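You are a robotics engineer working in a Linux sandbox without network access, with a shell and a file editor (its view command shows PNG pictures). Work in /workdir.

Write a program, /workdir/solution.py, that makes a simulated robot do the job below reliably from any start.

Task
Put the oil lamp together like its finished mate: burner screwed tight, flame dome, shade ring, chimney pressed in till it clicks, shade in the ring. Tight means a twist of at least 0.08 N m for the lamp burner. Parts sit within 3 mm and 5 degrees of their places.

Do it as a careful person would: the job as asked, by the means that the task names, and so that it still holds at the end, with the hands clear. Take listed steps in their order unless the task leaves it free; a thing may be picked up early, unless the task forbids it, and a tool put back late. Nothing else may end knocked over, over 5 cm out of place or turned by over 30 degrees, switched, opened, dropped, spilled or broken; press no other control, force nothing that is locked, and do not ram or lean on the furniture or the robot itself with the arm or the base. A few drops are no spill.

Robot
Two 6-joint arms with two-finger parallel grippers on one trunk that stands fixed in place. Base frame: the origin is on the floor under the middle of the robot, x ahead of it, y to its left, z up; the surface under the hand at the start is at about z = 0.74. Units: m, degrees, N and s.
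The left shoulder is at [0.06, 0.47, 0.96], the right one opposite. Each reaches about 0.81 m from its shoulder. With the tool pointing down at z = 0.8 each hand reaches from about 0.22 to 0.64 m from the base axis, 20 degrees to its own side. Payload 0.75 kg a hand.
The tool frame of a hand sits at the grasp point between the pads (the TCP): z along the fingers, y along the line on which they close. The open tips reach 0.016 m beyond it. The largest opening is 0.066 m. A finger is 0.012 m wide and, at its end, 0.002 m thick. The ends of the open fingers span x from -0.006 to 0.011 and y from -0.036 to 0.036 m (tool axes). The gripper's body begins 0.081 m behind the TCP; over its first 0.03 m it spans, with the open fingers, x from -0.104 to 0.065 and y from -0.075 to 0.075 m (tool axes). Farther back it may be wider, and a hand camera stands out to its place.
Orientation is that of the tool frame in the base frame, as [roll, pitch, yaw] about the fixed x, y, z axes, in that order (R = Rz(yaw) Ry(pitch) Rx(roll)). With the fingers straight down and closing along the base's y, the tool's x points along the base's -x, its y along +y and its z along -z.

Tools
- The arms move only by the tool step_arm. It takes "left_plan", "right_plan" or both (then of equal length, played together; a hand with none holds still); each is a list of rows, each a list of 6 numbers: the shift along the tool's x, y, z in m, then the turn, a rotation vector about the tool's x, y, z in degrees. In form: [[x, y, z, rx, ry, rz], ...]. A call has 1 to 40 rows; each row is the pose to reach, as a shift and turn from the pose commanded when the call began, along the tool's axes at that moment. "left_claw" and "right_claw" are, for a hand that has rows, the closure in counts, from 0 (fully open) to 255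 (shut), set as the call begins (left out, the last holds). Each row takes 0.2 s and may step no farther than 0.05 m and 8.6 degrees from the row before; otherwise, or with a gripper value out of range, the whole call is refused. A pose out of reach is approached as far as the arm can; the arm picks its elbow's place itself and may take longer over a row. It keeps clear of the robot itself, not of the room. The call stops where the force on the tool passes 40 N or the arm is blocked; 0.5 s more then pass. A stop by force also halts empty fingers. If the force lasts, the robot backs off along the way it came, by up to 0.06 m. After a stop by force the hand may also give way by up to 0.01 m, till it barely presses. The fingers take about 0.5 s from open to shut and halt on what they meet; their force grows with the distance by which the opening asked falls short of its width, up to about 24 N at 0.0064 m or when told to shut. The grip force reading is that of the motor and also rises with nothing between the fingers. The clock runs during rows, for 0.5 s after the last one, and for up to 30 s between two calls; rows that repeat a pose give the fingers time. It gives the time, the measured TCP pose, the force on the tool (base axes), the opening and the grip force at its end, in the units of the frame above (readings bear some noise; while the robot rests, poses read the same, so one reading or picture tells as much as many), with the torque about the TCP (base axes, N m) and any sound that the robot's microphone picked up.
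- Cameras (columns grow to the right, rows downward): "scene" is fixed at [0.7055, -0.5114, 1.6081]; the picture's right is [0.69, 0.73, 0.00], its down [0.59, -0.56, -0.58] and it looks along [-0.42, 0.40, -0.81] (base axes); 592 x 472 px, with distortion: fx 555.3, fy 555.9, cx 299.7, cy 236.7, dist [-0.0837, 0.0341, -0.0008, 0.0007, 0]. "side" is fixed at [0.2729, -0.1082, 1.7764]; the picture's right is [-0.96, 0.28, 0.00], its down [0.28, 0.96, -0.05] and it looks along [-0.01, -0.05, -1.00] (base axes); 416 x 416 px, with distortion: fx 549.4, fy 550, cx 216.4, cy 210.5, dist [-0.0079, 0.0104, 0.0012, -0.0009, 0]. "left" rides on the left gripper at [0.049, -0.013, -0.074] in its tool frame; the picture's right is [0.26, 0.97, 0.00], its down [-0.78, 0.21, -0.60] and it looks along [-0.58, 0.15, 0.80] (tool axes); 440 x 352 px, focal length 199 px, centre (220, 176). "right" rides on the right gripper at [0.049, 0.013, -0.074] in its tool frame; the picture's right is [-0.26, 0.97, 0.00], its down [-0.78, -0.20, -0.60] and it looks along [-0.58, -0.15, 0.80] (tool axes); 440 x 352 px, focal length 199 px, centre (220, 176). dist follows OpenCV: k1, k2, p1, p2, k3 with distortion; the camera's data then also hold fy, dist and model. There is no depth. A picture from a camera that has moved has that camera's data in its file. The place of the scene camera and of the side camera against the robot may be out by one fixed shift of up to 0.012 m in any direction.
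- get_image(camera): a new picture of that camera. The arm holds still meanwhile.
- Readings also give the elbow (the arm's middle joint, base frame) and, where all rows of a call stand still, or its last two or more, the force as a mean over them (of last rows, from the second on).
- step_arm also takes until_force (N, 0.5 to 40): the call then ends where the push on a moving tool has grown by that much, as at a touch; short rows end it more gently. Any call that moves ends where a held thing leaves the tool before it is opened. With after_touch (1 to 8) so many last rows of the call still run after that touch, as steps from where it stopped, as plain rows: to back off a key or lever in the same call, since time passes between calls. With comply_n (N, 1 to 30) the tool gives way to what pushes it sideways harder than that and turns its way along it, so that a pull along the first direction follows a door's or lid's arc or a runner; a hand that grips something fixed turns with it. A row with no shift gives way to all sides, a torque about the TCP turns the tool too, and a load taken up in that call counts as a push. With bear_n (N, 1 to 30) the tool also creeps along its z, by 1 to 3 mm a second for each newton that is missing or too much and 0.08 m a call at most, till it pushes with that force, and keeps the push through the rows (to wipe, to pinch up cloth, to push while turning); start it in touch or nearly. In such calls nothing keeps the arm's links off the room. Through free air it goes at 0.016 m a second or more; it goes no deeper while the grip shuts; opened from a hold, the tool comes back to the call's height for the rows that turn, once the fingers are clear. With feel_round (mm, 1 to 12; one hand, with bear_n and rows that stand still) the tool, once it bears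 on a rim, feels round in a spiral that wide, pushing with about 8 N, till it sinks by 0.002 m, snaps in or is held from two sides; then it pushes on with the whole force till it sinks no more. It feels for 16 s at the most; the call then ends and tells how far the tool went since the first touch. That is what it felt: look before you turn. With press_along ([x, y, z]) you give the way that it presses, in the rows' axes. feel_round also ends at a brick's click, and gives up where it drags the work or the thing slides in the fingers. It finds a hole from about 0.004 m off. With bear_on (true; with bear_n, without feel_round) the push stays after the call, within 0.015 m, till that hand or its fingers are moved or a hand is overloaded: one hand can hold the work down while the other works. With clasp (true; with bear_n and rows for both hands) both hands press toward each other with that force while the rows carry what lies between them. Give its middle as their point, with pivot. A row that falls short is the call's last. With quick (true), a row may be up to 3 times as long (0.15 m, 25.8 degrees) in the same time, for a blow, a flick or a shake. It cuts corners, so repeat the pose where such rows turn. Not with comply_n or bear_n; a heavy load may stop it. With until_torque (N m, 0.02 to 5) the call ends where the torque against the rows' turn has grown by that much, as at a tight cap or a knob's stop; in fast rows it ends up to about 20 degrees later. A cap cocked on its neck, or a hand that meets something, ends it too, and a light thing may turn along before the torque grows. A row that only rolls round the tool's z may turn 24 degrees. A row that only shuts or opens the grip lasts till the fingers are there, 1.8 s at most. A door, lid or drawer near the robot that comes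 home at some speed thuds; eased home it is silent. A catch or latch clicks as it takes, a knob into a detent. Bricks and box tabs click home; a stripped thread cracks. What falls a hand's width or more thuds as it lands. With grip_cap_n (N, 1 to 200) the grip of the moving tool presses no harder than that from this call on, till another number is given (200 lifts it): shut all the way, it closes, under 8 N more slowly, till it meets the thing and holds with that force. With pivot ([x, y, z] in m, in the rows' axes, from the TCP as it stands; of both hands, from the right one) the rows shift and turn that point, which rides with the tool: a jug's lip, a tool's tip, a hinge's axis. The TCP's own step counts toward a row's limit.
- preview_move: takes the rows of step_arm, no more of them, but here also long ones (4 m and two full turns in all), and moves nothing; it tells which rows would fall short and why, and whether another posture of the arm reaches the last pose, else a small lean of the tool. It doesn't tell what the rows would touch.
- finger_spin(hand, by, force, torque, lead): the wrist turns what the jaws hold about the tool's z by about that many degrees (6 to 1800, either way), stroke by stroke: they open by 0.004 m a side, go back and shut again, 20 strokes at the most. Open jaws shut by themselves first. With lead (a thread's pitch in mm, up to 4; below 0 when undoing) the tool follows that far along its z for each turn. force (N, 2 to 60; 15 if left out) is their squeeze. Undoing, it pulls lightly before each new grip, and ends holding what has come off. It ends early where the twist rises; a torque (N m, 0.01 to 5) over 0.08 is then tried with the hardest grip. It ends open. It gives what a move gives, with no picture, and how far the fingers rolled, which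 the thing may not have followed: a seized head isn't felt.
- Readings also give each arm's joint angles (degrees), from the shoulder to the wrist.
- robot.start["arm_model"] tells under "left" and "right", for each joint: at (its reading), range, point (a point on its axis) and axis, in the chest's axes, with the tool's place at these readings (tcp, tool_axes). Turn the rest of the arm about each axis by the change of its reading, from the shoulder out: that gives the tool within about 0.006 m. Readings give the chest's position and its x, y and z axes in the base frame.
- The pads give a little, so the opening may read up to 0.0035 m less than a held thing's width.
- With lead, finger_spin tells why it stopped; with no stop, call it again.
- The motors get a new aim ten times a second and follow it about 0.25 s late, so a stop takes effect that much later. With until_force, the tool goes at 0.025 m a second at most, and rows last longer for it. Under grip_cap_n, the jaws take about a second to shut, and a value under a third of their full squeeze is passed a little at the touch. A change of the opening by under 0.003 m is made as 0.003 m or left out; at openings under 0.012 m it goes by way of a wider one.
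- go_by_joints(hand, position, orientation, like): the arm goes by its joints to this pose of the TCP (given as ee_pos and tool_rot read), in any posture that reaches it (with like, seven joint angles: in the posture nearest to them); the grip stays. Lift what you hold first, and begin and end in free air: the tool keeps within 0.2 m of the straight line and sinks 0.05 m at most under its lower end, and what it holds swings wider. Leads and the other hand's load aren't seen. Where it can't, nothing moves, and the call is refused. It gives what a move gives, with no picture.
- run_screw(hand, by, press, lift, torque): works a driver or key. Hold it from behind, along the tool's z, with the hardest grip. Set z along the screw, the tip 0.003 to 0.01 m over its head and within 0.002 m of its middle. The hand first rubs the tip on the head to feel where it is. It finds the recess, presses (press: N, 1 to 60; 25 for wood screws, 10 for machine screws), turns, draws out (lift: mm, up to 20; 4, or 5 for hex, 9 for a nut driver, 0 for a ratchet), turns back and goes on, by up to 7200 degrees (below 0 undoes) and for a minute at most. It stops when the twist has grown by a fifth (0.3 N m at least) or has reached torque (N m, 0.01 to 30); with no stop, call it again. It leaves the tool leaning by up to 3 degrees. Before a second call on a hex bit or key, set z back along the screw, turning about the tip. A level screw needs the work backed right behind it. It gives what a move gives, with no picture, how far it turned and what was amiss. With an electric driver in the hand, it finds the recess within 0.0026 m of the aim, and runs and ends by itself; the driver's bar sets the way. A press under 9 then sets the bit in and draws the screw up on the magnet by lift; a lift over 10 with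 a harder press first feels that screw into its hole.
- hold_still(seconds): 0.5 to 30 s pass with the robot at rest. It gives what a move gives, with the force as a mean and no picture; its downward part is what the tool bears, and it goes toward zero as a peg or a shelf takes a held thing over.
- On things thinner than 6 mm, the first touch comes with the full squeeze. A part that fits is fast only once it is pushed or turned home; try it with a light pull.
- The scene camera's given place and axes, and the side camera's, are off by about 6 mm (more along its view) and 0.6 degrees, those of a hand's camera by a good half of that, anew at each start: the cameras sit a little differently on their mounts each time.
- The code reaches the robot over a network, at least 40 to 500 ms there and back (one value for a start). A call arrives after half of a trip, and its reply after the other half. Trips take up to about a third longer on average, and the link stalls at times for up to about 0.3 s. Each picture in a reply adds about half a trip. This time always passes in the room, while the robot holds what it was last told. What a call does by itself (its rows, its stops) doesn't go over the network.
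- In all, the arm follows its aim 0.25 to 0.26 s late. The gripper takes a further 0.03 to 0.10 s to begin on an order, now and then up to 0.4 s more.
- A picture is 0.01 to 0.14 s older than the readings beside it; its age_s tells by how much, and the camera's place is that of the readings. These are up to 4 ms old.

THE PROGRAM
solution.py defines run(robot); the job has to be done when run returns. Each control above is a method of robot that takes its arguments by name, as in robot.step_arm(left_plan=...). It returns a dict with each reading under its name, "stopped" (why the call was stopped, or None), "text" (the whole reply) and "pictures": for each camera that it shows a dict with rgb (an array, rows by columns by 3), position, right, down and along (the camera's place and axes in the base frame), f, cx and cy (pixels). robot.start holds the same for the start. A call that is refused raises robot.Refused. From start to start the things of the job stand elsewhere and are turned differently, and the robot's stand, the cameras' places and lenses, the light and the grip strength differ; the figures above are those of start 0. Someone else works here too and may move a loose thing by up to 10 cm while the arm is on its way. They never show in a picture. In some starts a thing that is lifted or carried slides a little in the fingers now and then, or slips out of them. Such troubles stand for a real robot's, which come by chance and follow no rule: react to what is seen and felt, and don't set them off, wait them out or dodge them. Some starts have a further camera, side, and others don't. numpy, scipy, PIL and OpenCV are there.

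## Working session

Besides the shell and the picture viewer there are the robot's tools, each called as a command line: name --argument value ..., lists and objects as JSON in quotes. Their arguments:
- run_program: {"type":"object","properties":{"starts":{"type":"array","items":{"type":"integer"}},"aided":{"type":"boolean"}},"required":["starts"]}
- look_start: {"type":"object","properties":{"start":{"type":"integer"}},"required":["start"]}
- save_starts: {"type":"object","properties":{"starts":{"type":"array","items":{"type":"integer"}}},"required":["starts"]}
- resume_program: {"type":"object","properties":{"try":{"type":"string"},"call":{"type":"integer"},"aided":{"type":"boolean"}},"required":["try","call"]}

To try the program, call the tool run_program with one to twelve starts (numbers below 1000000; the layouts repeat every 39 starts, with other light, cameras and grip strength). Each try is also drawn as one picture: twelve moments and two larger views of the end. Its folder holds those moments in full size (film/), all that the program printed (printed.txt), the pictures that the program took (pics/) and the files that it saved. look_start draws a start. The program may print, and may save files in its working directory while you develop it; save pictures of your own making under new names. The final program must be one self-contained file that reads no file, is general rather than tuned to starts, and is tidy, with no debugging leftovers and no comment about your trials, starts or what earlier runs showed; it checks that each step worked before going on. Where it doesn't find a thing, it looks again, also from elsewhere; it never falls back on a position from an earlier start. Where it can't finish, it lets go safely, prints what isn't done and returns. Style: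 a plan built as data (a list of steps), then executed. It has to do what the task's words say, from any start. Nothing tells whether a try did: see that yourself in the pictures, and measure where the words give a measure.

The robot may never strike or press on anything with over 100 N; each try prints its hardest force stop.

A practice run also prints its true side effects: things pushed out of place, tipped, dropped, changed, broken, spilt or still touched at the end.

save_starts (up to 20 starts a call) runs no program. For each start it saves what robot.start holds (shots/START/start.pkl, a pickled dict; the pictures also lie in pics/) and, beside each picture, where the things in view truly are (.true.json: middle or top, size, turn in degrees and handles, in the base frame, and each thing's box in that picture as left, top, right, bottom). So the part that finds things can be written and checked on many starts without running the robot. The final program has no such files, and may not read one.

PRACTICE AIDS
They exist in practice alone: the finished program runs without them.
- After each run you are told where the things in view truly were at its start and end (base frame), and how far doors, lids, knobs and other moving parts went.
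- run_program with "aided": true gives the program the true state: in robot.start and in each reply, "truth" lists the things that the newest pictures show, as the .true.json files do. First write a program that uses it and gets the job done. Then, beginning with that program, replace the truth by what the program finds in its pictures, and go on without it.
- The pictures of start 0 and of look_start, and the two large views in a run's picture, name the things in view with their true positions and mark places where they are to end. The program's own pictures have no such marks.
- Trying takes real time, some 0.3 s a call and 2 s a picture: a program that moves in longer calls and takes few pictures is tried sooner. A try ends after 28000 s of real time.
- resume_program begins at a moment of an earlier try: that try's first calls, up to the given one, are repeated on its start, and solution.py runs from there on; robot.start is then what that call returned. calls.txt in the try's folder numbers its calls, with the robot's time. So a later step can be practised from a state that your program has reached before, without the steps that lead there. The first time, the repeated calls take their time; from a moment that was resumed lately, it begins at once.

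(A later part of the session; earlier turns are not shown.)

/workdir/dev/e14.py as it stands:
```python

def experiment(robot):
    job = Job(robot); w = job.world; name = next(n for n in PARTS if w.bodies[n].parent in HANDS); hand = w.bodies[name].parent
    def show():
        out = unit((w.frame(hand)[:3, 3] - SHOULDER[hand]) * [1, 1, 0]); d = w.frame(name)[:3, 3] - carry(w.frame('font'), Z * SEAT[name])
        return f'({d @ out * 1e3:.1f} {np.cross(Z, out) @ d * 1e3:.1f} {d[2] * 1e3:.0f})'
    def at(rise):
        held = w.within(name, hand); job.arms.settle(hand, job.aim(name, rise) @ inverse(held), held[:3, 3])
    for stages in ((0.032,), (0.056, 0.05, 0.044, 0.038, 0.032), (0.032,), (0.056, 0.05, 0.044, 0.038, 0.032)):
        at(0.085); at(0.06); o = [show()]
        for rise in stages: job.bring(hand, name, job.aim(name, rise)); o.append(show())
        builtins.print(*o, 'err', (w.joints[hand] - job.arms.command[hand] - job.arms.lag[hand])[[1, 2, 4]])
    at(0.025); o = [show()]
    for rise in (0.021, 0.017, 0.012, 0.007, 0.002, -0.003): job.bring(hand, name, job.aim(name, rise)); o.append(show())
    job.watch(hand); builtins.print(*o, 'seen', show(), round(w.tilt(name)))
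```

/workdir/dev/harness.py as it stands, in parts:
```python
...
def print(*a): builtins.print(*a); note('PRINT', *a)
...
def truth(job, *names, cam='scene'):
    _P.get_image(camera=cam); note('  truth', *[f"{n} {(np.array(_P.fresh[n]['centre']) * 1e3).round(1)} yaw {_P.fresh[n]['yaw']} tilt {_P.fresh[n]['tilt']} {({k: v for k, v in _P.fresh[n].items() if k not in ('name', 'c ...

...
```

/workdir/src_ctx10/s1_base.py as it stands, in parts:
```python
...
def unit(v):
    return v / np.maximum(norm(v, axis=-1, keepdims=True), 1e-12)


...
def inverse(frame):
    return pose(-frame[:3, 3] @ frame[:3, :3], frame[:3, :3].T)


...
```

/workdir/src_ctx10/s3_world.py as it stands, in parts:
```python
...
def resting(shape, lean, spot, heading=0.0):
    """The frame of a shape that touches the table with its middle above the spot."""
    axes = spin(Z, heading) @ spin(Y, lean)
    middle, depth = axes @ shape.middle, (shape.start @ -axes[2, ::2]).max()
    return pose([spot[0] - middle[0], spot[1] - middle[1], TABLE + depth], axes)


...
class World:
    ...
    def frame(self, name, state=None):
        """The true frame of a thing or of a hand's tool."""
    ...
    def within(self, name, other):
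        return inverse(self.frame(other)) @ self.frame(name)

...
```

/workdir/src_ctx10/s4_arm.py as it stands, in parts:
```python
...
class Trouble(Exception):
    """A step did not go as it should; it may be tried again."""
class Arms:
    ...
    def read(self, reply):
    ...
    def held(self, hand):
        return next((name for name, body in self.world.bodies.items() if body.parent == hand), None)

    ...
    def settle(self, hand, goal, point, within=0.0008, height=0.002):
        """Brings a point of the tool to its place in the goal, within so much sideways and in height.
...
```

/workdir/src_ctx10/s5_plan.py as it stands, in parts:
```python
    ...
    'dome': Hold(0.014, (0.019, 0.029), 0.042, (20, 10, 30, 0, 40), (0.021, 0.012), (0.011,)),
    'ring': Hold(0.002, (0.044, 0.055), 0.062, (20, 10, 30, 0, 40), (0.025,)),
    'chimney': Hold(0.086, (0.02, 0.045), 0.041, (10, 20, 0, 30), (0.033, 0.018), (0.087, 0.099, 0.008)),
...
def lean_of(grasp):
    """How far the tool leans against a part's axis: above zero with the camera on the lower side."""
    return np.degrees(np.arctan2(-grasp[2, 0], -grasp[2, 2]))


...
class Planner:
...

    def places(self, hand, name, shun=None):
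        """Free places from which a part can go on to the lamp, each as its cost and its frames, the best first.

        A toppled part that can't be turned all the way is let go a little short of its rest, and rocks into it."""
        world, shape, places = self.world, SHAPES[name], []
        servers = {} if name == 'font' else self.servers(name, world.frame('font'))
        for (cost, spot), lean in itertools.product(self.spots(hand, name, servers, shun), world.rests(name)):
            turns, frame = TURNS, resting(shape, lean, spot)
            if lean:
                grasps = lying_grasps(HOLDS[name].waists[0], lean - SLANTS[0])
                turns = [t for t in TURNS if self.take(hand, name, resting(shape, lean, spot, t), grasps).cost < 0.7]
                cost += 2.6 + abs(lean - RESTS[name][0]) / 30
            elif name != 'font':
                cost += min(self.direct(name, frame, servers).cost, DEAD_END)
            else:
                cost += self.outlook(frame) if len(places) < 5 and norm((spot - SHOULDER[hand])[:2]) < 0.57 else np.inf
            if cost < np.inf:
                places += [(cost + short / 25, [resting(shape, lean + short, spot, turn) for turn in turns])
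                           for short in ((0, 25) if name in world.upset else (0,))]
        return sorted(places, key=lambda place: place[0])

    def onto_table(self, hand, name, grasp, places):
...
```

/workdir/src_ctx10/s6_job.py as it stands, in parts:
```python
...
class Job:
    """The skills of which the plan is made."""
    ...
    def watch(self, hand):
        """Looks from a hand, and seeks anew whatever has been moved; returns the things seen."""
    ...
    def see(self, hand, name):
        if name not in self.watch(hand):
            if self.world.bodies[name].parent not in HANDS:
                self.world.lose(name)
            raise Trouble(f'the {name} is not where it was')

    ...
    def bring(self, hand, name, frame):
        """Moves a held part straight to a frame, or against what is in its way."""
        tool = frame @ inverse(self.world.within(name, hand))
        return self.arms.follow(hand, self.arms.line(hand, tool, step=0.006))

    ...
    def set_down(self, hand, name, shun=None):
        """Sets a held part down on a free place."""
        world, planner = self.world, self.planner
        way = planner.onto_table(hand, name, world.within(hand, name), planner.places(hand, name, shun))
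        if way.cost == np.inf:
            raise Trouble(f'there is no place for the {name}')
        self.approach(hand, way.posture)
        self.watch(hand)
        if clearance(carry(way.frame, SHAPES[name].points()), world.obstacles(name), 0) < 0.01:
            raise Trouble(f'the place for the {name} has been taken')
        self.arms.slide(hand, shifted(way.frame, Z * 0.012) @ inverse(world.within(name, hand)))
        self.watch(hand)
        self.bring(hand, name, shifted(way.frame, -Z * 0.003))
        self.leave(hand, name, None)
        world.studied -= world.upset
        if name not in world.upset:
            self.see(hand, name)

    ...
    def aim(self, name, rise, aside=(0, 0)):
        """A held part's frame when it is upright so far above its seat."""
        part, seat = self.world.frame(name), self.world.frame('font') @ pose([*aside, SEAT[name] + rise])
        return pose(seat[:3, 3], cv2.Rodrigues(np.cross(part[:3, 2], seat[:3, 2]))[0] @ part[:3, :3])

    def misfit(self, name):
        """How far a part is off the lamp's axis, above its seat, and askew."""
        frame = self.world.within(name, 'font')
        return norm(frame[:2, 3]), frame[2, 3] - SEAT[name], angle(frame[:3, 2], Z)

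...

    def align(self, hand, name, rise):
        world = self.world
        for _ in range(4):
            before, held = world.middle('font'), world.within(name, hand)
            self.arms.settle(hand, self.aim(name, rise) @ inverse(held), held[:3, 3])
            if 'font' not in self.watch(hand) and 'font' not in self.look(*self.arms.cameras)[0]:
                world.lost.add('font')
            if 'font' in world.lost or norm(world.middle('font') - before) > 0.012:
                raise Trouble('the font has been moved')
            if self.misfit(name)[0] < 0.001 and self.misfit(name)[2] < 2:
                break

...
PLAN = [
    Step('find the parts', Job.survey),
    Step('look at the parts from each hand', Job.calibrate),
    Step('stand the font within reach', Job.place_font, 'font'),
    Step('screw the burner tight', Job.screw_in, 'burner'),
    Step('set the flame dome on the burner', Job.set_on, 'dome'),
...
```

resume_program --try "044_start108" --call 202 --aided true

```text
start 108: the program ran to its end; ended at 428 s after 30 calls; force stops 0; side effects: nl ring is still touched; picture: runs/051_start108/film.png
truly, at the start (base frame, m): china lamp font middle [0.446, -0.174, 0.788], turned -148.0 degrees; flame dome middle [0.268, 0.017, 0.753], turned -40.0 degrees; shade ring middle [0.425, -0.013, 0.744], turned 174.0 degrees; lamp shade middle [0.326, -0.319, 0.774], turned 140.0 degrees; lamp burner middle [0.295, 0.123, 0.76], turned 95.0 degrees; lamp chimney middle [0.3, -0.081, 0.76], turned -159.0 degrees; cracked idler wheel middle [0.348, 0.345, 0.745], turned -90.0 degrees; green scrap tray middle [0.463, 0.325, 0.751], turned -90.0 degrees; new idler wheel middle [0.258, 0.35, 0.745], turned -90.0 degrees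; finished oil lamp middle [0.648, -0.02, 0.851], turned -120.0 degrees; tent card middle [0.628, 0.1, 0.765], turned -90.0 degrees
truly, at the end (base frame, m): china lamp font middle [0.443, -0.171, 0.788], turned -160.0 degrees; flame dome middle [0.443, -0.171, 0.868], turned -124.0 degrees; shade ring middle [0.443, -0.17, 0.853], turned 158.0 degrees; lamp shade middle [0.326, -0.319, 0.774], turned 140.0 degrees; lamp burner middle [0.439, -0.168, 0.849], turned 137.0 degrees; lamp chimney middle [0.3, -0.081, 0.76], turned -159.0 degrees; finished oil lamp middle [0.648, -0.02, 0.851], turned -120.0 degrees; new idler wheel middle [0.258, 0.35, 0.745], turned -90.0 degrees; portable record player middle [0.378, 0.54, 0.796], turned -90.0 degrees; cracked idler wheel middle [0.348, 0.345, 0.745], turned -90.0 degrees; tent card middle [0.628, 0.1, 0.765], turned -90.0 degrees; green scrap tray middle [0.463, 0.325, 0.751], turned -90.0 degrees
(1.1 0.3 62) (0.8 -0.7 32) err [ 0.15 -0.27  0.25]
(0.6 0.3 62) (-0.1 -0.0 56) (1.1 -0.0 51) (0.5 -0.4 45) (0.9 -0.0 39) (0.5 -0.0 33) err [-0.01 -0.18  0.19]
(0.4 -0.0 62) (0.3 -0.4 33) err [ 0.04 -0.12  0.11]
(0.1 -0.1 62) (0.7 -0.2 56) (1.0 -0.5 50) (0.4 -0.1 45) (-0.4 -0.2 38) (0.5 0.3 31) err [ 0.1   0.   -0.11]
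(0.3 0.6 27) (0.1 0.6 21) (0.3 0.5 17) (-0.1 0.6 12) (0.6 0.3 8) (0.1 -0.1 2) (1.5 0.3 -1) seen (1.4 0.2 -1) 0
```

```bash
cd /workdir && python3 dev/mk.py e14.py 046_start9 144
```

```text
(no output)
```

resume_program --try "046_start9" --call 144 --aided true

```text
start 9: the program ran to its end; ended at 362 s after 43 calls; force stops 0; side effects: nl burner is still touched; nl ring is still touched; picture: runs/052_start9/film.png
truly, at the start (base frame, m): china lamp font middle [0.35, -0.1, 0.788], turned 177.0 degrees; flame dome middle [0.479, -0.103, 0.753], turned -128.0 degrees; shade ring middle [0.335, 0.163, 0.744], turned 79.0 degrees; lamp shade middle [0.385, -0.251, 0.774], turned -143.0 degrees; lamp burner middle [0.354, 0.039, 0.76], turned 48.0 degrees; lamp chimney middle [0.518, -0.189, 0.76], turned 23.0 degrees; finished oil lamp middle [0.648, 0.03, 0.851], turned -120.0 degrees; new idler wheel middle [0.258, 0.4, 0.745], turned -90.0 degrees; cracked idler wheel middle [0.348, 0.395, 0.745], turned -90.0 degrees
truly, at the end (base frame, m): china lamp font middle [0.352, -0.103, 0.788], turned 165.0 degrees; flame dome middle [0.352, -0.102, 0.868], turned -173.0 degrees; shade ring middle [0.352, -0.103, 0.853], turned -1.0 degrees; lamp shade middle [0.385, -0.251, 0.774], turned -143.0 degrees; lamp burner middle [0.351, -0.098, 0.849], turned 102.0 degrees; lamp chimney middle [0.518, -0.189, 0.76], turned 23.0 degrees; finished oil lamp middle [0.648, 0.03, 0.851], turned -120.0 degrees; tent card middle [0.628, 0.15, 0.765], turned -90.0 degrees
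(0.9 -0.1 62) (-1.0 0.4 27) err [ 0.3   0.41 -0.28]
(0.3 0.7 62) (0.7 0.8 59) (-0.7 -0.5 43) (-0.0 -0.4 45) (-0.3 -0.4 40) (-1.0 0.4 27) err [ 0.44  0.1  -0.01]
(-0.5 -0.3 59) (-2.1 -0.4 25) err [ 0.22  0.81 -0.41]
(0.1 -0.1 61) (-2.3 0.0 48) (4.6 -0.3 60) (-2.2 0.1 34) (-0.4 0.8 37) (-1.4 0.7 24) err [ 0.19  1.04 -0.83]
(-0.7 0.9 23) (0.1 -0.3 22) (-0.4 -0.3 16) (-0.1 -0.4 10) (0.0 -0.4 6) (-0.6 -0.4 0) (0.9 -0.4 -1) seen (1.0 -0.3 -0) 0
```

```bash
cd /workdir && python3 dev/mk.py e14.py 049_start122 208
```

```text
(no output)
```

resume_program --try "049_start122" --call 208 --aided true

```text
start 122: the program ran to its end; ended at 555 s after 32 calls; force stops 0; side effects: nl ring is still touched; picture: runs/053_start122/film.png
truly, at the start (base frame, m): china lamp font middle [0.468, -0.117, 0.788], turned -90.0 degrees; flame dome middle [0.529, 0.029, 0.753], turned 158.0 degrees; shade ring middle [0.489, 0.143, 0.744], turned -96.0 degrees; lamp shade middle [0.38, -0.236, 0.774], turned -160.0 degrees; lamp burner middle [0.611, -0.09, 0.76], turned -68.0 degrees; lamp chimney middle [0.578, -0.255, 0.76], turned -42.0 degrees; new idler wheel middle [0.358, 0.4, 0.745], turned -90.0 degrees; cracked idler wheel middle [0.448, 0.395, 0.745], turned -90.0 degrees; green scrap tray middle [0.563, 0.375, 0.751], turned -90.0 degrees; finished oil lamp middle [0.748, 0.03, 0.851], turned -120.0 degrees
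truly, at the end (base frame, m): china lamp font middle [0.346, -0.066, 0.788], turned -85.0 degrees; flame dome middle [0.346, -0.066, 0.868], turned 138.0 degrees; shade ring middle [0.347, -0.067, 0.856], turned -125.0 degrees; lamp shade middle [0.38, -0.236, 0.774], turned -160.0 degrees; lamp burner middle [0.351, -0.067, 0.849], turned -10.0 degrees; lamp chimney middle [0.578, -0.255, 0.76], turned -42.0 degrees; finished oil lamp middle [0.748, 0.03, 0.851], turned -120.0 degrees
(0.4 -0.4 61) (0.5 -0.3 32) err [-0.09  0.19 -0.35]
(0.3 -0.2 62) (0.3 -0.6 56) (-0.0 0.6 50) (0.2 0.5 44) (-0.5 0.4 37) (0.1 0.3 32) err [ 0.12 -0.18  0.18]
(-0.5 -0.6 59) (-0.3 -0.8 32) err [-0.11  0.3  -0.25]
(0.4 0.0 61) (0.4 0.7 56) (0.5 -0.0 51) (-0.4 0.0 42) (0.1 -0.2 39) (0.0 -0.2 33) err [-0.16  0.11 -0.07]
(-0.3 -0.3 26) (0.1 -0.3 22) (-0.0 -0.8 17) (0.8 -1.0 14) (0.7 -0.8 7) (1.3 -0.7 6) (1.6 -0.4 3) seen (1.3 0.1 2) 7
```

```bash
cd /workdir && python3 - <<'E'
def edit(p,*pairs):
    s=open(p).read()
    for a,b in pairs:
        assert s.count(a)==1,a; s=s.replace(a,b)
    open(p,'w').write(s)
edit('src/s5_plan.py',
("(20, 10, 30, 0, 40), (0.025,)),","(20, 10, 30, 0, 40), (0.025, 0.015)),"),
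('''    def places(self, hand, name, shun=None):
        """Free places from which a part can go on to the lamp, each as its cost and its frames, the best first.

        A toppled part that can't be turned all the way is let go a little short of its rest, and rocks into it."""
''','''    def places(self, hand, name, shun=None, short=0):
        """Free places from which a part can go on to the lamp, each as its cost and its frames, the best first.

        A part that can't be turned all the way is let go a little short of its rest, and rocks into it."""
'''),
('''                places += [(cost + short / 25, [resting(shape, lean + short, spot, turn) for turn in turns])
                           for short in ((0, 25) if name in world.upset else (0,))]
''','''                places += [(cost + more / 25, [resting(shape, lean + short + more, spot, turn) for turn in turns])
                           for more in ((0, 25) if name in world.upset else (0,))]
'''))
edit('src/s6_job.py',
('''        """Sets a held part down on a free place."""
        world, planner = self.world, self.planner
        way = planner.onto_table(hand, name, world.within(hand, name), planner.places(hand, name, shun))
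        if way.cost == np.inf:
            raise Trouble(f'there is no place for the {name}')
''','''        """Sets a held part down on a free place; on its edge, if it has turned too far in the fingers."""
        world, planner = self.world, self.planner
        for short in (0, 15, 30, 45, 60):
            way = planner.onto_table(hand, name, world.within(hand, name), planner.places(hand, name, shun, short))
            if way.cost < np.inf:
                break
        else:
            raise Trouble(f'there is no place for the {name}')
'''),
('''    def align(self, hand, name, rise):
''','''    def check_upright(self, name):
        if self.misfit(name)[2] > 10:
            raise Trouble(f'the {name} has turned in the fingers')

    def align(self, hand, name, rise):
'''),
('''                raise Trouble('the font has been moved')
            if self.misfit(name)[0] < 0.001''','''                raise Trouble('the font has been moved')
            self.check_upright(name)
            if self.misfit(name)[0] < 0.001'''),
('''            self.watch(hand)
            if self.misfit(name)[2] > 10:
                raise Trouble(f'the {name} has turned in the fingers')
''','''            self.watch(hand)
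            self.check_upright(name)
'''))
E
cat > dev/e15.py <<'E'

_offer, _bad = Job.offer, []
def _spoil(job, name):
    """first time for the ring: lower it off centre so that it catches on a prong"""
    hand = _offer(job, name)
    if name == 'ring' and not _bad:
        _bad.append(1); w = job.world; held = w.within(name, hand)
        job.arms.settle(hand, job.aim(name, 0.028) @ inverse(held), held[:3, 3])
        x = w.frame(hand)[:3, 0] * [1, 1, 0]; aside = (unit(x) @ w.frame('font')[:3, :3])[:2] * _ASIDE
        job.arms.settle(hand, job.aim(name, 0.028, aside) @ inverse(held), held[:3, 3])
        job.bring(hand, name, job.aim(name, -0.004, aside)); job.watch(hand); truth(job, 'ring')
        builtins.print('SPOILT', round(job.misfit(name)[2]), 'true', _P.truth['ring']['tilt'], 'lean', round(lean_of(w.within(hand, name))))
        job.check_upright(name)
    return hand
Job.offer = _spoil
del PLAN[6:]
E
(cat dev/e15.py; echo "_ASIDE=-0.006") > dev/e15a.py; (cat dev/e15.py; echo "_ASIDE=0.006") > dev/e15b.py; python3 dev/mk.py e15a.py 046_start9 144
```

```text
(no output)
```

resume_program --try "046_start9" --call 144 --aided true

```text
start 9: the program ran to its end; ended at 356 s after 46 calls; force stops 0; side effects: none; picture: runs/054_start9/film.png
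truly, at the start (base frame, m): china lamp font middle [0.35, -0.1, 0.788], turned 177.0 degrees; flame dome middle [0.479, -0.103, 0.753], turned -128.0 degrees; shade ring middle [0.335, 0.163, 0.744], turned 79.0 degrees; lamp shade middle [0.385, -0.251, 0.774], turned -143.0 degrees; lamp burner middle [0.354, 0.039, 0.76], turned 48.0 degrees; lamp chimney middle [0.518, -0.189, 0.76], turned 23.0 degrees; finished oil lamp middle [0.648, 0.03, 0.851], turned -120.0 degrees; new idler wheel middle [0.258, 0.4, 0.745], turned -90.0 degrees; cracked idler wheel middle [0.348, 0.395, 0.745], turned -90.0 degrees
truly, at the end (base frame, m): china lamp font middle [0.351, -0.106, 0.788], turned 169.0 degrees; flame dome middle [0.351, -0.106, 0.868], turned -170.0 degrees; shade ring middle [0.352, -0.106, 0.853], turned -29.0 degrees; lamp shade middle [0.385, -0.251, 0.774], turned -143.0 degrees; lamp burner middle [0.349, -0.101, 0.849], turned 107.0 degrees; lamp chimney middle [0.518, -0.189, 0.76], turned 23.0 degrees; finished oil lamp middle [0.648, 0.03, 0.851], turned -120.0 degrees; tent card middle [0.628, 0.15, 0.765], turned -90.0 degrees
SPOILT 28 true 28 lean 50
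Trouble when I came to set the shade ring on the burner: the ring has turned in the fingers.
The lamp is put together.
```

```bash
cd /workdir && python3 dev/mk.py e15b.py 046_start9 144
```

```text
(no output)
```

resume_program --try "046_start9" --call 144 --aided true

```text
start 9: the program ran to its end; ended at 398 s after 77 calls; force stops 0; side effects: none; picture: runs/055_start9/film.png
truly, at the start (base frame, m): china lamp font middle [0.35, -0.1, 0.788], turned 177.0 degrees; flame dome middle [0.479, -0.103, 0.753], turned -128.0 degrees; shade ring middle [0.335, 0.163, 0.744], turned 79.0 degrees; lamp shade middle [0.385, -0.251, 0.774], turned -143.0 degrees; lamp burner middle [0.354, 0.039, 0.76], turned 48.0 degrees; lamp chimney middle [0.518, -0.189, 0.76], turned 23.0 degrees; finished oil lamp middle [0.648, 0.03, 0.851], turned -120.0 degrees; new idler wheel middle [0.258, 0.4, 0.745], turned -90.0 degrees; cracked idler wheel middle [0.348, 0.395, 0.745], turned -90.0 degrees
truly, at the end (base frame, m): china lamp font middle [0.352, -0.103, 0.788], turned 165.0 degrees; flame dome middle [0.353, -0.103, 0.868], turned -172.0 degrees; shade ring middle [0.352, -0.103, 0.853], turned -1.0 degrees; lamp shade middle [0.385, -0.251, 0.774], turned -143.0 degrees; lamp burner middle [0.351, -0.098, 0.849], turned 102.0 degrees; lamp chimney middle [0.518, -0.189, 0.76], turned 23.0 degrees; finished oil lamp middle [0.648, 0.03, 0.851], turned -120.0 degrees; tent card middle [0.628, 0.15, 0.765], turned -90.0 degrees
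SPOILT 24 true 24 lean -3
Trouble when I came to set the shade ring on the burner: the ring has turned in the fingers.
The lamp is put together.
```

```bash
cd /workdir; ls; wc -l src/*; ls runs | tail -15; cat dev/mk.py
```

```text
dev
out
pics
runs
shots
solution.py
src
src_ctx10
src_ctx2
src_ctx8
src_ctx9
start0
   167 src/s1_base.py
   300 src/s2_vision.py
   490 src/s3_world.py
   261 src/s4_arm.py
   254 src/s5_plan.py
   543 src/s6_job.py
  2015 total
050_start126
050_start127
050_start128
050_start129
050_start130
050_start131
050_start132
050_start133
050_start134
050_start135
051_start108
052_start9
053_start122
054_start9
055_start9
"""mk.py [final] | [exp.py] [run call]"""
import sys,glob,base64,zlib
s=''.join(open(f).read() for f in sorted(glob.glob('/workdir/src/s*.py')))
a=sys.argv[1:]
if a[:1]!=['final']:
    for x,y in (("        if force @ (expected + floor) @ force > gate:","        self.surprise = force @ (expected + floor) @ force\n        if self.surprise > gate:"),
                ("        fit = self.locate(view, shape, frame, self.expectation(view, name), screens)\n        if fit.quality > 0.72","        self.last_fit = fit = self.locate(view, shape, frame, self.expectation(view, name), screens)\n        if fit.quality > 0.72"),
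                ("self.absorb(view, name, moved, floor, 22):\n","self.absorb(view, name, moved, floor, 22):\n                self.last_fit = moved\n"),
                ("        support, frame = max(","        self.options = options\n        support, frame = max("),
                ("        quality, frame = max(","        self.options = options\n        quality, frame = max("),
                ("            except Exception as trouble:\n","            except Exception as trouble:\n                if not isinstance(trouble, Trouble): note(traceback.format_exc()); builtins.print('EXC', repr(trouble))\n"),
                ("        score = sum(np.roll(brass","        self.spoke_score = score = sum(np.roll(brass")):
        assert s.count(x)==1,x; s=s.replace(x,y)
    s+=open('/workdir/dev/harness.py').read()
    if a and a[0].endswith('.py'): s+=open('/workdir/dev/'+a.pop(0)).read()
    if a: s+=f"\n_RESUME_AT={a[1]}\n_STATE={base64.b64encode(zlib.compress(open(f'/workdir/runs/{a[0]}/mark_{a[1]}.pkl','rb').read()))!r}\n"
compile(s,'solution.py','exec'); open('/workdir/solution.py','w').write(s)
```

```bash
cd /workdir; cat src/s6_job.py
```

```text
# ---------------------------------------------------------------- the job

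LOOKOUTS = [PARKED + [turn, out, -out, 0, 0, 0] for turn, out in ((45, 35), (65, 15), (10, 30))]
PUSH = 0.005
SCREW_PUSH, TIGHT = 16, 0.1
OVER_WHEEL = 0.0145
TRIES = 7


class Job:
    """The skills of which the plan is made."""

    def __init__(self, robot):
        self.arms = Arms(robot)
        self.world = self.arms.world
        self.planner = Planner(self.world)
        self.views = []

    # Looking.

    def look(self, *cameras):
        """Takes new pictures; returns the things seen in them, and those that weren't where they should be."""
        world, seen, missed, self.views = self.world, set(), set(), []
        for name, body in world.bodies.items():
            world.loosen(name, spread(0.3, 0.5) if body.parent in HANDS else 0 if body.parent else NUDGE / 900)
        for camera in cameras:
            self.views.append(self.arms.picture(camera))
            for name, found in world.observe(self.views[-1]).items():
                if found is not None:
                    (seen if found else missed).add(name)
        seen |= {world.bodies[name].parent for name in seen}
        return seen, missed - seen

    def watch(self, hand):
        """Looks from a hand, and seeks anew whatever has been moved; returns the things seen."""
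        world, (seen, missed) = self.world, self.look(hand)
        strays = {name for name in missed if world.bodies[name].parent is None} - {'mate'}
        if strays:
            views = self.views
            strays -= self.look(*self.arms.cameras)[0]
            self.views = ([self.arms.picture(hand)] if strays else views) + self.views
        for name in strays:
            world.lost.add(name)
            if world.search(name, self.views) and world.track(self.views[0], name):
                seen.add(name)
            world.lost.discard(name)
        return seen

    def see(self, hand, name):
        if name not in self.watch(hand):
            if self.world.bodies[name].parent not in HANDS:
                self.world.lose(name)
            raise Trouble(f'the {name} is not where it was')

    def study(self, name):
        """Makes out from several sides how a part lies that may have toppled."""
        arms, world, turns = self.arms, self.world, TURNS
        target = world.middle(name) + Z * 0.025
        world.lost.add(name)
        for hand in HANDS:
            arms.park(hand)
        self.look(*arms.cameras)
        earlier = []
        for _ in range(2):
            way = cheapest(self.planner.viewpoint(hand, target, turns) for hand in HANDS)
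            if way.cost < np.inf:
                turns = [turn for turn in turns if angle(spin(Z, turn) @ X, way.frame[:3, 0]) > 55]
                earlier += self.views
                self.look_from(way)
        if not world.search(name, self.views, earlier):
            raise Trouble(f'the {name} is not where it was')
        if world.tilt(name) < 20:
            world.upset.discard(name)
        else:
            world.studied.add(name)

    def look_from(self, way):
        self.arms.grip(way.hand, OPEN)
        self.approach(way.hand, way.posture)
        self.watch(way.hand)

    def seek(self, name):
        """Looks for a thing in the latest pictures: on the table, and on the lamp if it was last there."""
        world = self.world
        near = (name in PARTS and name in world.bodies and 'font' in world.known()
                and norm((world.middle(name) - world.middle('font'))[:2]) < 0.06)
        return world.search(name, self.views) or near and world.search_lamp(name, self.views)

    def find(self, *names):
        """Seeks what is missing of these: with the fixed cameras, with the arms out of their way, from the hands."""
        arms, world = self.arms, self.world

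        def missing():
            return [name for name in ('mate', 'shade', 'font', *PARTS[:-1]) if name not in world.known()]

        free = [hand for hand in HANDS if not arms.held(hand)]
        stands = [(None, None)] + [(hand, q) for hand in free[::-1] for q in LOOKOUTS]
        for hand, q in stands:
            if not set(names) & set(missing()):
                break
            for other in free:
                arms.park(other) if other != hand else arms.travel(hand, q)
            self.look(*arms.cameras, *([hand] if hand else []))
            for name in missing():
                self.seek(name)
        return not set(names) & set(missing())

    def need(self, *names):
        if not self.find(*names):
            raise Trouble(f"could not find the {' or the '.join(set(names) - set(self.world.known()))}")

    # Taking and leaving.

    def approach(self, hand, posture):
        for other in HANDS:
            if other != hand:
                self.arms.park(other)
        self.arms.travel(hand, posture)

    def close_in(self, hand, name, grasp, rise, within, height):
        """Brings the open fingers to so far above a grasp, looking after each move."""
        world = self.world
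        for _ in range(3):
            before = world.frame(name) @ grasp
            self.arms.settle(hand, shifted(before, Z * rise), FINGERTIP, within, height)
            self.see(hand, name)
            twist = change(before, world.frame(name) @ grasp)
            if norm(twist[:3]) > 0.012 or norm(twist[3:]) > 0.3:
                raise Trouble(f'the {name} has been moved')
            off = carry(world.frame(name) @ grasp, FINGERTIP) + Z * rise - carry(world.frame(hand), FINGERTIP)
            if norm(off[:2]) < within + 0.0005 and abs(off[2]) < height + 0.0005:
                break

    def close(self, hand, name):
        """Shuts the fingers on a part, which centres it between them."""
        world = self.world
        self.arms.grip(hand, 0)
        held = world.within(name, hand)
        nearest = carry(held, Z * carry(inverse(held), FINGERTIP)[2])
        world.put(name, hand, shifted(held, -Y * nearest[1]), spread([1.5, 0.5, 1.5], [1.5, 3, 1.5]))
        self.arms.feel(hand)

    def grasp(self, name, way):
        """Takes hold of a part; False if a first look calls for another way."""
        arms, world, hand = self.arms, self.world, way.hand
        arms.grip(hand, HOLDS[name].opening)
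        self.approach(hand, way.posture)
        self.see(hand, name)
        if name in RODS and name not in world.studied and world.tilt(name) < 20:
            world.find_turn(self.views[0], name)
            return False
        twist = change(way.frame, world.frame(name))
        if norm(twist[:3]) > 0.015 or norm(twist[3:]) > 0.15:
            return False
        top = carry(world.frame(name), SHAPES[name].points())[:, 2].max()
        above = top - carry(world.frame(name) @ way.grasp, FINGERTIP)[2] + 0.008
        self.close_in(hand, name, way.grasp, min(above, 0.045), 0.0015, 0.003)
        self.close_in(hand, name, way.grasp, 0, 0.001, 0.0012)
        self.close(hand, name)
        self.watch(hand)
        return True

    def pick(self, name, way):
        on_table = self.world.bodies[name].parent is None
        if not self.grasp(name, way):
            return False
        self.lift(way.hand, 0.04 if on_table else None)
        self.watch(way.hand)
        return True

    def bring(self, hand, name, frame):
        """Moves a held part straight to a frame, or against what is in its way."""
        tool = frame @ inverse(self.world.within(name, hand))
        return self.arms.follow(hand, self.arms.line(hand, tool, step=0.006))

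    def leave(self, hand, name, parent, rise=None):
        """Opens the fingers, leaving their part on the table or on the lamp, and lifts them."""
        world = self.world
        self.press(hand, name, 0)
        if parent:
            world.mount(name)
        else:
            world.lay(name, world.frame(name), NUDGE / 2)
        self.arms.grip(hand, HOLDS[name].opening)
        self.lift(hand, rise)

    def lift(self, hand, rise=None, least=0.025):
        """Lifts a hand straight up: by so much, or till it and its load are above the things next to them."""
        arms, world = self.arms, self.world
        nearer = self.planner.inwards(hand) if arms.held(hand) == 'font' else None
        if nearer is not None:
            arms.free_move(hand, arms.line(hand, shifted(nearer, Z * 0.008), step=0.008), learn=False)
            self.watch(hand)
        tool = world.frame(hand)
        if rise is None:
            low = carry(tool, np.vstack([FINGERTIP, *arms.load(hand)]))[:, 2].min()
            tops = [carry(world.frame(name), world.bodies[name].shape.points())[:, 2].max() for name in world.known()
                    if name != arms.held(hand) and norm((world.middle(name) - tool[:3, 3])[:2]) < 0.06]
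            rise = max(max(tops, default=TABLE) + 0.012 - low, least)
        for share in (1, 0.75, 0.5, 0.25):
            goal = shifted(tool, Z * rise * share)
            q = posture_near(hand, goal, world.posture(hand))
            if q is not None and leeway(q, HOLDS[arms.held(hand)].bend if arms.held(hand) else 0) > -5:
                stop = arms.follow(hand, arms.line(hand, goal))
                if stop:
                    raise Trouble(f'the {hand} arm was stopped: {stop}')
                break

    def set_down(self, hand, name, shun=None):
        """Sets a held part down on a free place; on its edge, if it has turned too far in the fingers."""
        world, planner = self.world, self.planner
        for short in (0, 15, 30, 45, 60):
            way = planner.onto_table(hand, name, world.within(hand, name), planner.places(hand, name, shun, short))
            if way.cost < np.inf:
                break
        else:
            raise Trouble(f'there is no place for the {name}')
        self.approach(hand, way.posture)
        self.watch(hand)
        if clearance(carry(way.frame, SHAPES[name].points()), world.obstacles(name), 0) < 0.01:
            raise Trouble(f'the place for the {name} has been taken')
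        self.arms.slide(hand, shifted(way.frame, Z * 0.012) @ inverse(world.within(name, hand)))
        self.watch(hand)
        self.bring(hand, name, shifted(way.frame, -Z * 0.003))
        self.leave(hand, name, None)
        world.studied -= world.upset
        if name not in world.upset:
            self.see(hand, name)

    def empty_hands(self):
        for hand in HANDS:
            if self.arms.held(hand):
                self.set_down(hand, self.arms.held(hand))

    def move(self, name, shun=None):
        """Carries a part to a handier place."""
        for _ in range(4):
            way = self.planner.relay(name, shun)
            if way.cost == np.inf:
                break
            if self.pick(name, way):
                return self.set_down(way.hand, name, shun)
        raise Trouble(f'there is no way to move the {name}')

    def fetch(self, name):
        """Gets a part into a hand that can put it on the lamp, by way of other places if need be."""
        world, planner = self.world, self.planner
        for _ in range(9):
            self.need('font', name)
            hand = world.bodies[name].parent
            if hand in HANDS:
                way = planner.onto_lamp(hand, name, world.within(hand, name), world.frame('font'))
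                if way.cost < np.inf:
                    return way
                self.set_down(hand, name)
                continue
            if name in world.upset - world.studied and hand is None:
                self.study(name)
            way, straight = planner.route(name)
            if way.cost == np.inf:
                blocker = planner.blocker(name)
                if not blocker:
                    break
                self.move(blocker, world.middle(blocker))
            elif self.pick(name, way) and not straight:
                self.set_down(way.hand, name)
        raise Trouble(f'there is no way to take the {name}')

    # At the lamp.

    def aim(self, name, rise, aside=(0, 0)):
        """A held part's frame when it is upright so far above its seat."""
        part, seat = self.world.frame(name), self.world.frame('font') @ pose([*aside, SEAT[name] + rise])
        return pose(seat[:3, 3], cv2.Rodrigues(np.cross(part[:3, 2], seat[:3, 2]))[0] @ part[:3, :3])

    def misfit(self, name):
        """How far a part is off the lamp's axis, above its seat, and askew."""
        frame = self.world.within(name, 'font')
        return norm(frame[:2, 3]), frame[2, 3] - SEAT[name], angle(frame[:3, 2], Z)

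    def sits(self, name, slack):
        """Whether a part is on the lamp, straight and at most so far above its seat."""
        self.need('font', name)
        aside, rise, askew = self.misfit(name)
        return self.world.bodies[name].parent == 'font' and aside < 0.0025 and -0.003 < rise < slack and askew < 4

    def take_seated(self, name):
        """Takes hold of a part where it sits on the lamp; returns the hand."""
        planner, font = self.planner, self.world.frame('font')
        if name == 'burner':
            way = cheapest(planner.onto_lamp(hand, name, upright_grasp(name, 0, 0), font) for hand in HANDS)
        else:
            way = planner.direct(name, self.world.frame(name), planner.servers(name, font))
        if way.cost == np.inf:
            raise Trouble(f'there is no way to take the {name}')
        if name == 'burner':
            self.arms.grip(way.hand, OPEN)
            self.approach(way.hand, way.posture)
            self.regrip(way.hand)
        elif not self.grasp(name, way):
            raise Trouble(f'the {name} has been moved')
        return way.hand

    def check_upright(self, name):
        if self.misfit(name)[2] > 10:
            raise Trouble(f'the {name} has turned in the fingers')

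    def align(self, hand, name, rise):
        world = self.world
        for _ in range(4):
            before, held = world.middle('font'), world.within(name, hand)
            self.arms.settle(hand, self.aim(name, rise) @ inverse(held), held[:3, 3])
            if 'font' not in self.watch(hand) and 'font' not in self.look(*self.arms.cameras)[0]:
                world.lost.add('font')
            if 'font' in world.lost or norm(world.middle('font') - before) > 0.012:
                raise Trouble('the font has been moved')
            self.check_upright(name)
            if self.misfit(name)[0] < 0.001 and self.misfit(name)[2] < 2:
                break

    def offer(self, name):
        """Fetches a part and lines it up just above its seat; returns the hand."""
        way = self.fetch(name)
        self.approach(way.hand, way.posture)
        before = self.world.middle('font')
        self.watch(way.hand)
        if norm(self.world.middle('font') - before) > 0.025:
            raise Trouble('the font has been moved')
        for rise in HOLDS[name].rises:
            self.align(way.hand, name, rise)
        return way.hand

    def sink(self, hand, name, depth):
        """Lowers a held part with a light push, feeling round if it stays more than so far above its seat."""
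        self.bring(hand, name, self.aim(name, depth - PUSH))
        if self.misfit(name)[1] > depth + 0.002:
            self.watch(hand)
            self.check_upright(name)
        for radius in (0.001, 0.002, 0.003):
            if self.misfit(name)[1] < depth + 0.002:
                return
            back = inverse(self.world.within(name, hand))
            rise = self.misfit(name)[1] - PUSH
            ring = [self.aim(name, rise, spin(Z, turn)[:2, 0] * radius) @ back for turn in range(0, 361, 45)]
            self.arms.follow(hand, self.arms.line(hand, *ring))
            self.bring(hand, name, self.aim(name, max(depth, self.misfit(name)[1] - 0.004) - PUSH))
        if self.misfit(name)[1] > depth + 0.003:
            raise Trouble(f'the {name} does not go down onto its seat')

    def inspect(self, name):
        """Takes a fresh look at how a part sits on the lamp: from the side, and with the fixed cameras."""
        top = carry(self.world.frame('font'), Z * 0.13)
        way = cheapest(self.planner.viewpoint(hand, top) for hand in HANDS)
        if way.cost < np.inf:
            self.world.loosen(name, spread(1.5, 2))
            self.look_from(way)
            self.look(*self.arms.cameras)

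    def check_seat(self, hand, name):
        if name not in self.watch(hand) or not self.sits(name, 0.0025):
            self.inspect(name)
            if not self.sits(name, 0.0025):
                raise Trouble(f'the {name} does not sit right')
        self.world.seat(name)

    def press(self, hand, name, force):
        return self.arms.press(hand, force, self.world.within(name, hand)[:3, 3])

    def twist(self, hand, name, degrees, **options):
        """Turns a held part clockwise about its own axis, keeping up the push."""
        arms, held = self.arms, self.world.within(name, hand)
        path = [arms.command[hand]]
        start = forward(hand, path[0]) @ held
        for turn in np.linspace(0, degrees, int(degrees / 7.8) + 2)[1:]:
            q = posture_near(hand, start @ pose(axes=spin(Z, -turn)) @ inverse(held), path[-1])
            if q is None:
                raise Trouble('the turn leaves the reach of the arm')
            path.append(q)
        return arms.send(hand, path[1:], **options)

    def regrip(self, hand):
        """Lets go of the burner, winds the wrist back and takes it again."""
        arms, world = self.arms, self.world
        if arms.held(hand):
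            self.leave(hand, 'burner', 'font', 0.03 - carry(world.within(hand, 'burner'), FINGERTIP)[2])
        world.put('burner', 'font', pose(Z * (SEAT['burner'] + 0.002)), spread([0.5, 0.5, 1.5], 1))
        arms.send(hand, np.linspace(arms.command[hand], [*arms.command[hand][:5], -155 * MIRROR[hand]], 16)[1:])
        self.see(hand, 'burner')
        grasp = upright_grasp('burner', 0, heading_of(world.within(hand, 'burner')[:3, 1]) - 90)
        arms.settle(hand, shifted(world.frame('burner') @ grasp, Z * OVER_WHEEL), FINGERTIP, 0.001, 0.0015)
        self.close(hand, 'burner')

    # The steps.

    def survey(self, _):
        for hand in HANDS:
            if not self.arms.in_step[hand]:
                self.arms.jump(hand, PARKED)
        self.find('mate', 'font', *PARTS)
        self.need('font')
        for view in self.views:
            self.world.map_table(view)

    def calibrate(self, _):
        for hand in HANDS:
            for posture in LOOKOUTS:
                self.approach(hand, posture)
                if self.world.anchor(self.arms.picture(hand)):
                    break

    def place_font(self, name):
        self.empty_hands()
        self.need(name)
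        if self.planner.font_should_move():
            self.move(name)

    def screw_in(self, name):
        arms, stops = self.arms, 0
        if self.sits(name, 0.006):
            hand = self.take_seated(name)
        else:
            if not self.planner.workable(self.world.frame('font')):
                self.empty_hands()
                self.move('font')
            hand = self.offer(name)
            self.sink(hand, name, 0.005)
        for _ in range(14):
            if MIRROR[hand] * arms.command[hand][5] > 60:
                self.regrip(hand)
            self.press(hand, name, SCREW_PUSH)
            stop = self.twist(hand, name, 135 - MIRROR[hand] * arms.command[hand][5], until_torque=TIGHT)
            stops = stops + 1 if stop and 'torque' in stop else 0
            if stops == 2:
                break
        self.leave(hand, name, 'font')
        self.check_seat(hand, name)
        if stops < 2:
            raise Trouble(f'the {name} does not get tight')

    def set_on(self, name):
        if not self.sits(name, 0.002):
            hand = self.offer(name)
            self.sink(hand, name, 0)
            self.leave(hand, name, 'font')
            self.check_seat(hand, name)

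    def press_in(self, name):
        arms, seated = self.arms, self.sits(name, 0.005)
        if seated and arms.heard_click():
            return
        hand = self.take_seated(name) if seated else self.offer(name)
        arms.sounds = ''
        self.bring(hand, name, self.aim(name, -0.001))
        for force in range(5, 41, 4):
            if arms.heard_click() or self.press(hand, name, force):
                break
        if not arms.heard_click():
            raise Trouble(f'the {name} has not clicked')
        self.leave(hand, name, 'font')
        self.world.put(name, 'font', pose(Z * SEAT[name]), spread(0.7, 1))
        self.check_seat(hand, name)

    def finish(self, name):
        self.inspect(name)
        self.set_on(name)
        for hand in HANDS:
            self.arms.park(hand)
        self.look(*self.arms.cameras)
        for part in PARTS:
            if not self.sits(part, 0.003):
                raise Trouble(f'the {part} does not sit right')

    # When something goes wrong.

    def recover(self):
        """Keeps what is safely held, leaves what is on the lamp there, lifts the hands and seeks what was lost."""
        arms, world = self.arms, self.world
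        for hand in HANDS:
            if arms.held(hand):
                with suppress(Trouble):
                    arms.grip(hand, 0)
            name = arms.held(hand)
            if name in PARTS and 'font' in world.known() and max(self.misfit(name)[:2]) < 0.006:
                self.leave(hand, name, 'font')
            elif world.frame(hand)[2, 3] < TABLE + 0.26:
                if not name:
                    arms.grip(hand, max(world.gap[hand] + 0.012, 0.058))
                self.lift(hand, least=0.05)
            else:
                continue
            self.look(hand)
            for name in sorted(world.lost):
                self.seek(name)

    def attempt(self, step, troubled=False):
        """Does a step, and tries again after trouble of any kind; tells whether it is done."""
        self.arms.sounds = ''
        for tries in range(TRIES):
            try:
                if tries or troubled:
                    self.recover()
                step.skill(self, step.part)
                return True
            except Exception as trouble:
                print(f'Trouble when I came to {step.words}: {trouble}.')
        return False

    def give_up(self, _):
        self.empty_hands()
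        for hand in HANDS:
            self.arms.park(hand)


@dataclass(frozen=True)
class Step:
    words: str
    skill: Callable
    part: str = None


PLAN = [
    Step('find the parts', Job.survey),
    Step('look at the parts from each hand', Job.calibrate),
    Step('stand the font within reach', Job.place_font, 'font'),
    Step('screw the burner tight', Job.screw_in, 'burner'),
    Step('set the flame dome on the burner', Job.set_on, 'dome'),
    Step('set the shade ring on the burner', Job.set_on, 'ring'),
    Step('press the chimney in till it clicks', Job.press_in, 'chimney'),
    Step('set the shade in the ring', Job.set_on, 'shade'),
    Step('clear the hands and check the lamp', Job.finish, 'shade'),
]


def run(robot):
    job = Job(robot)
    for number, step in enumerate(PLAN):
        if not job.attempt(step):
            job.attempt(Step('put everything down', Job.give_up), troubled=True)
            print('Not done: ' + '; '.join(left.words for left in PLAN[number:]) + '.')
            return
    print('The lamp is put together.')
```

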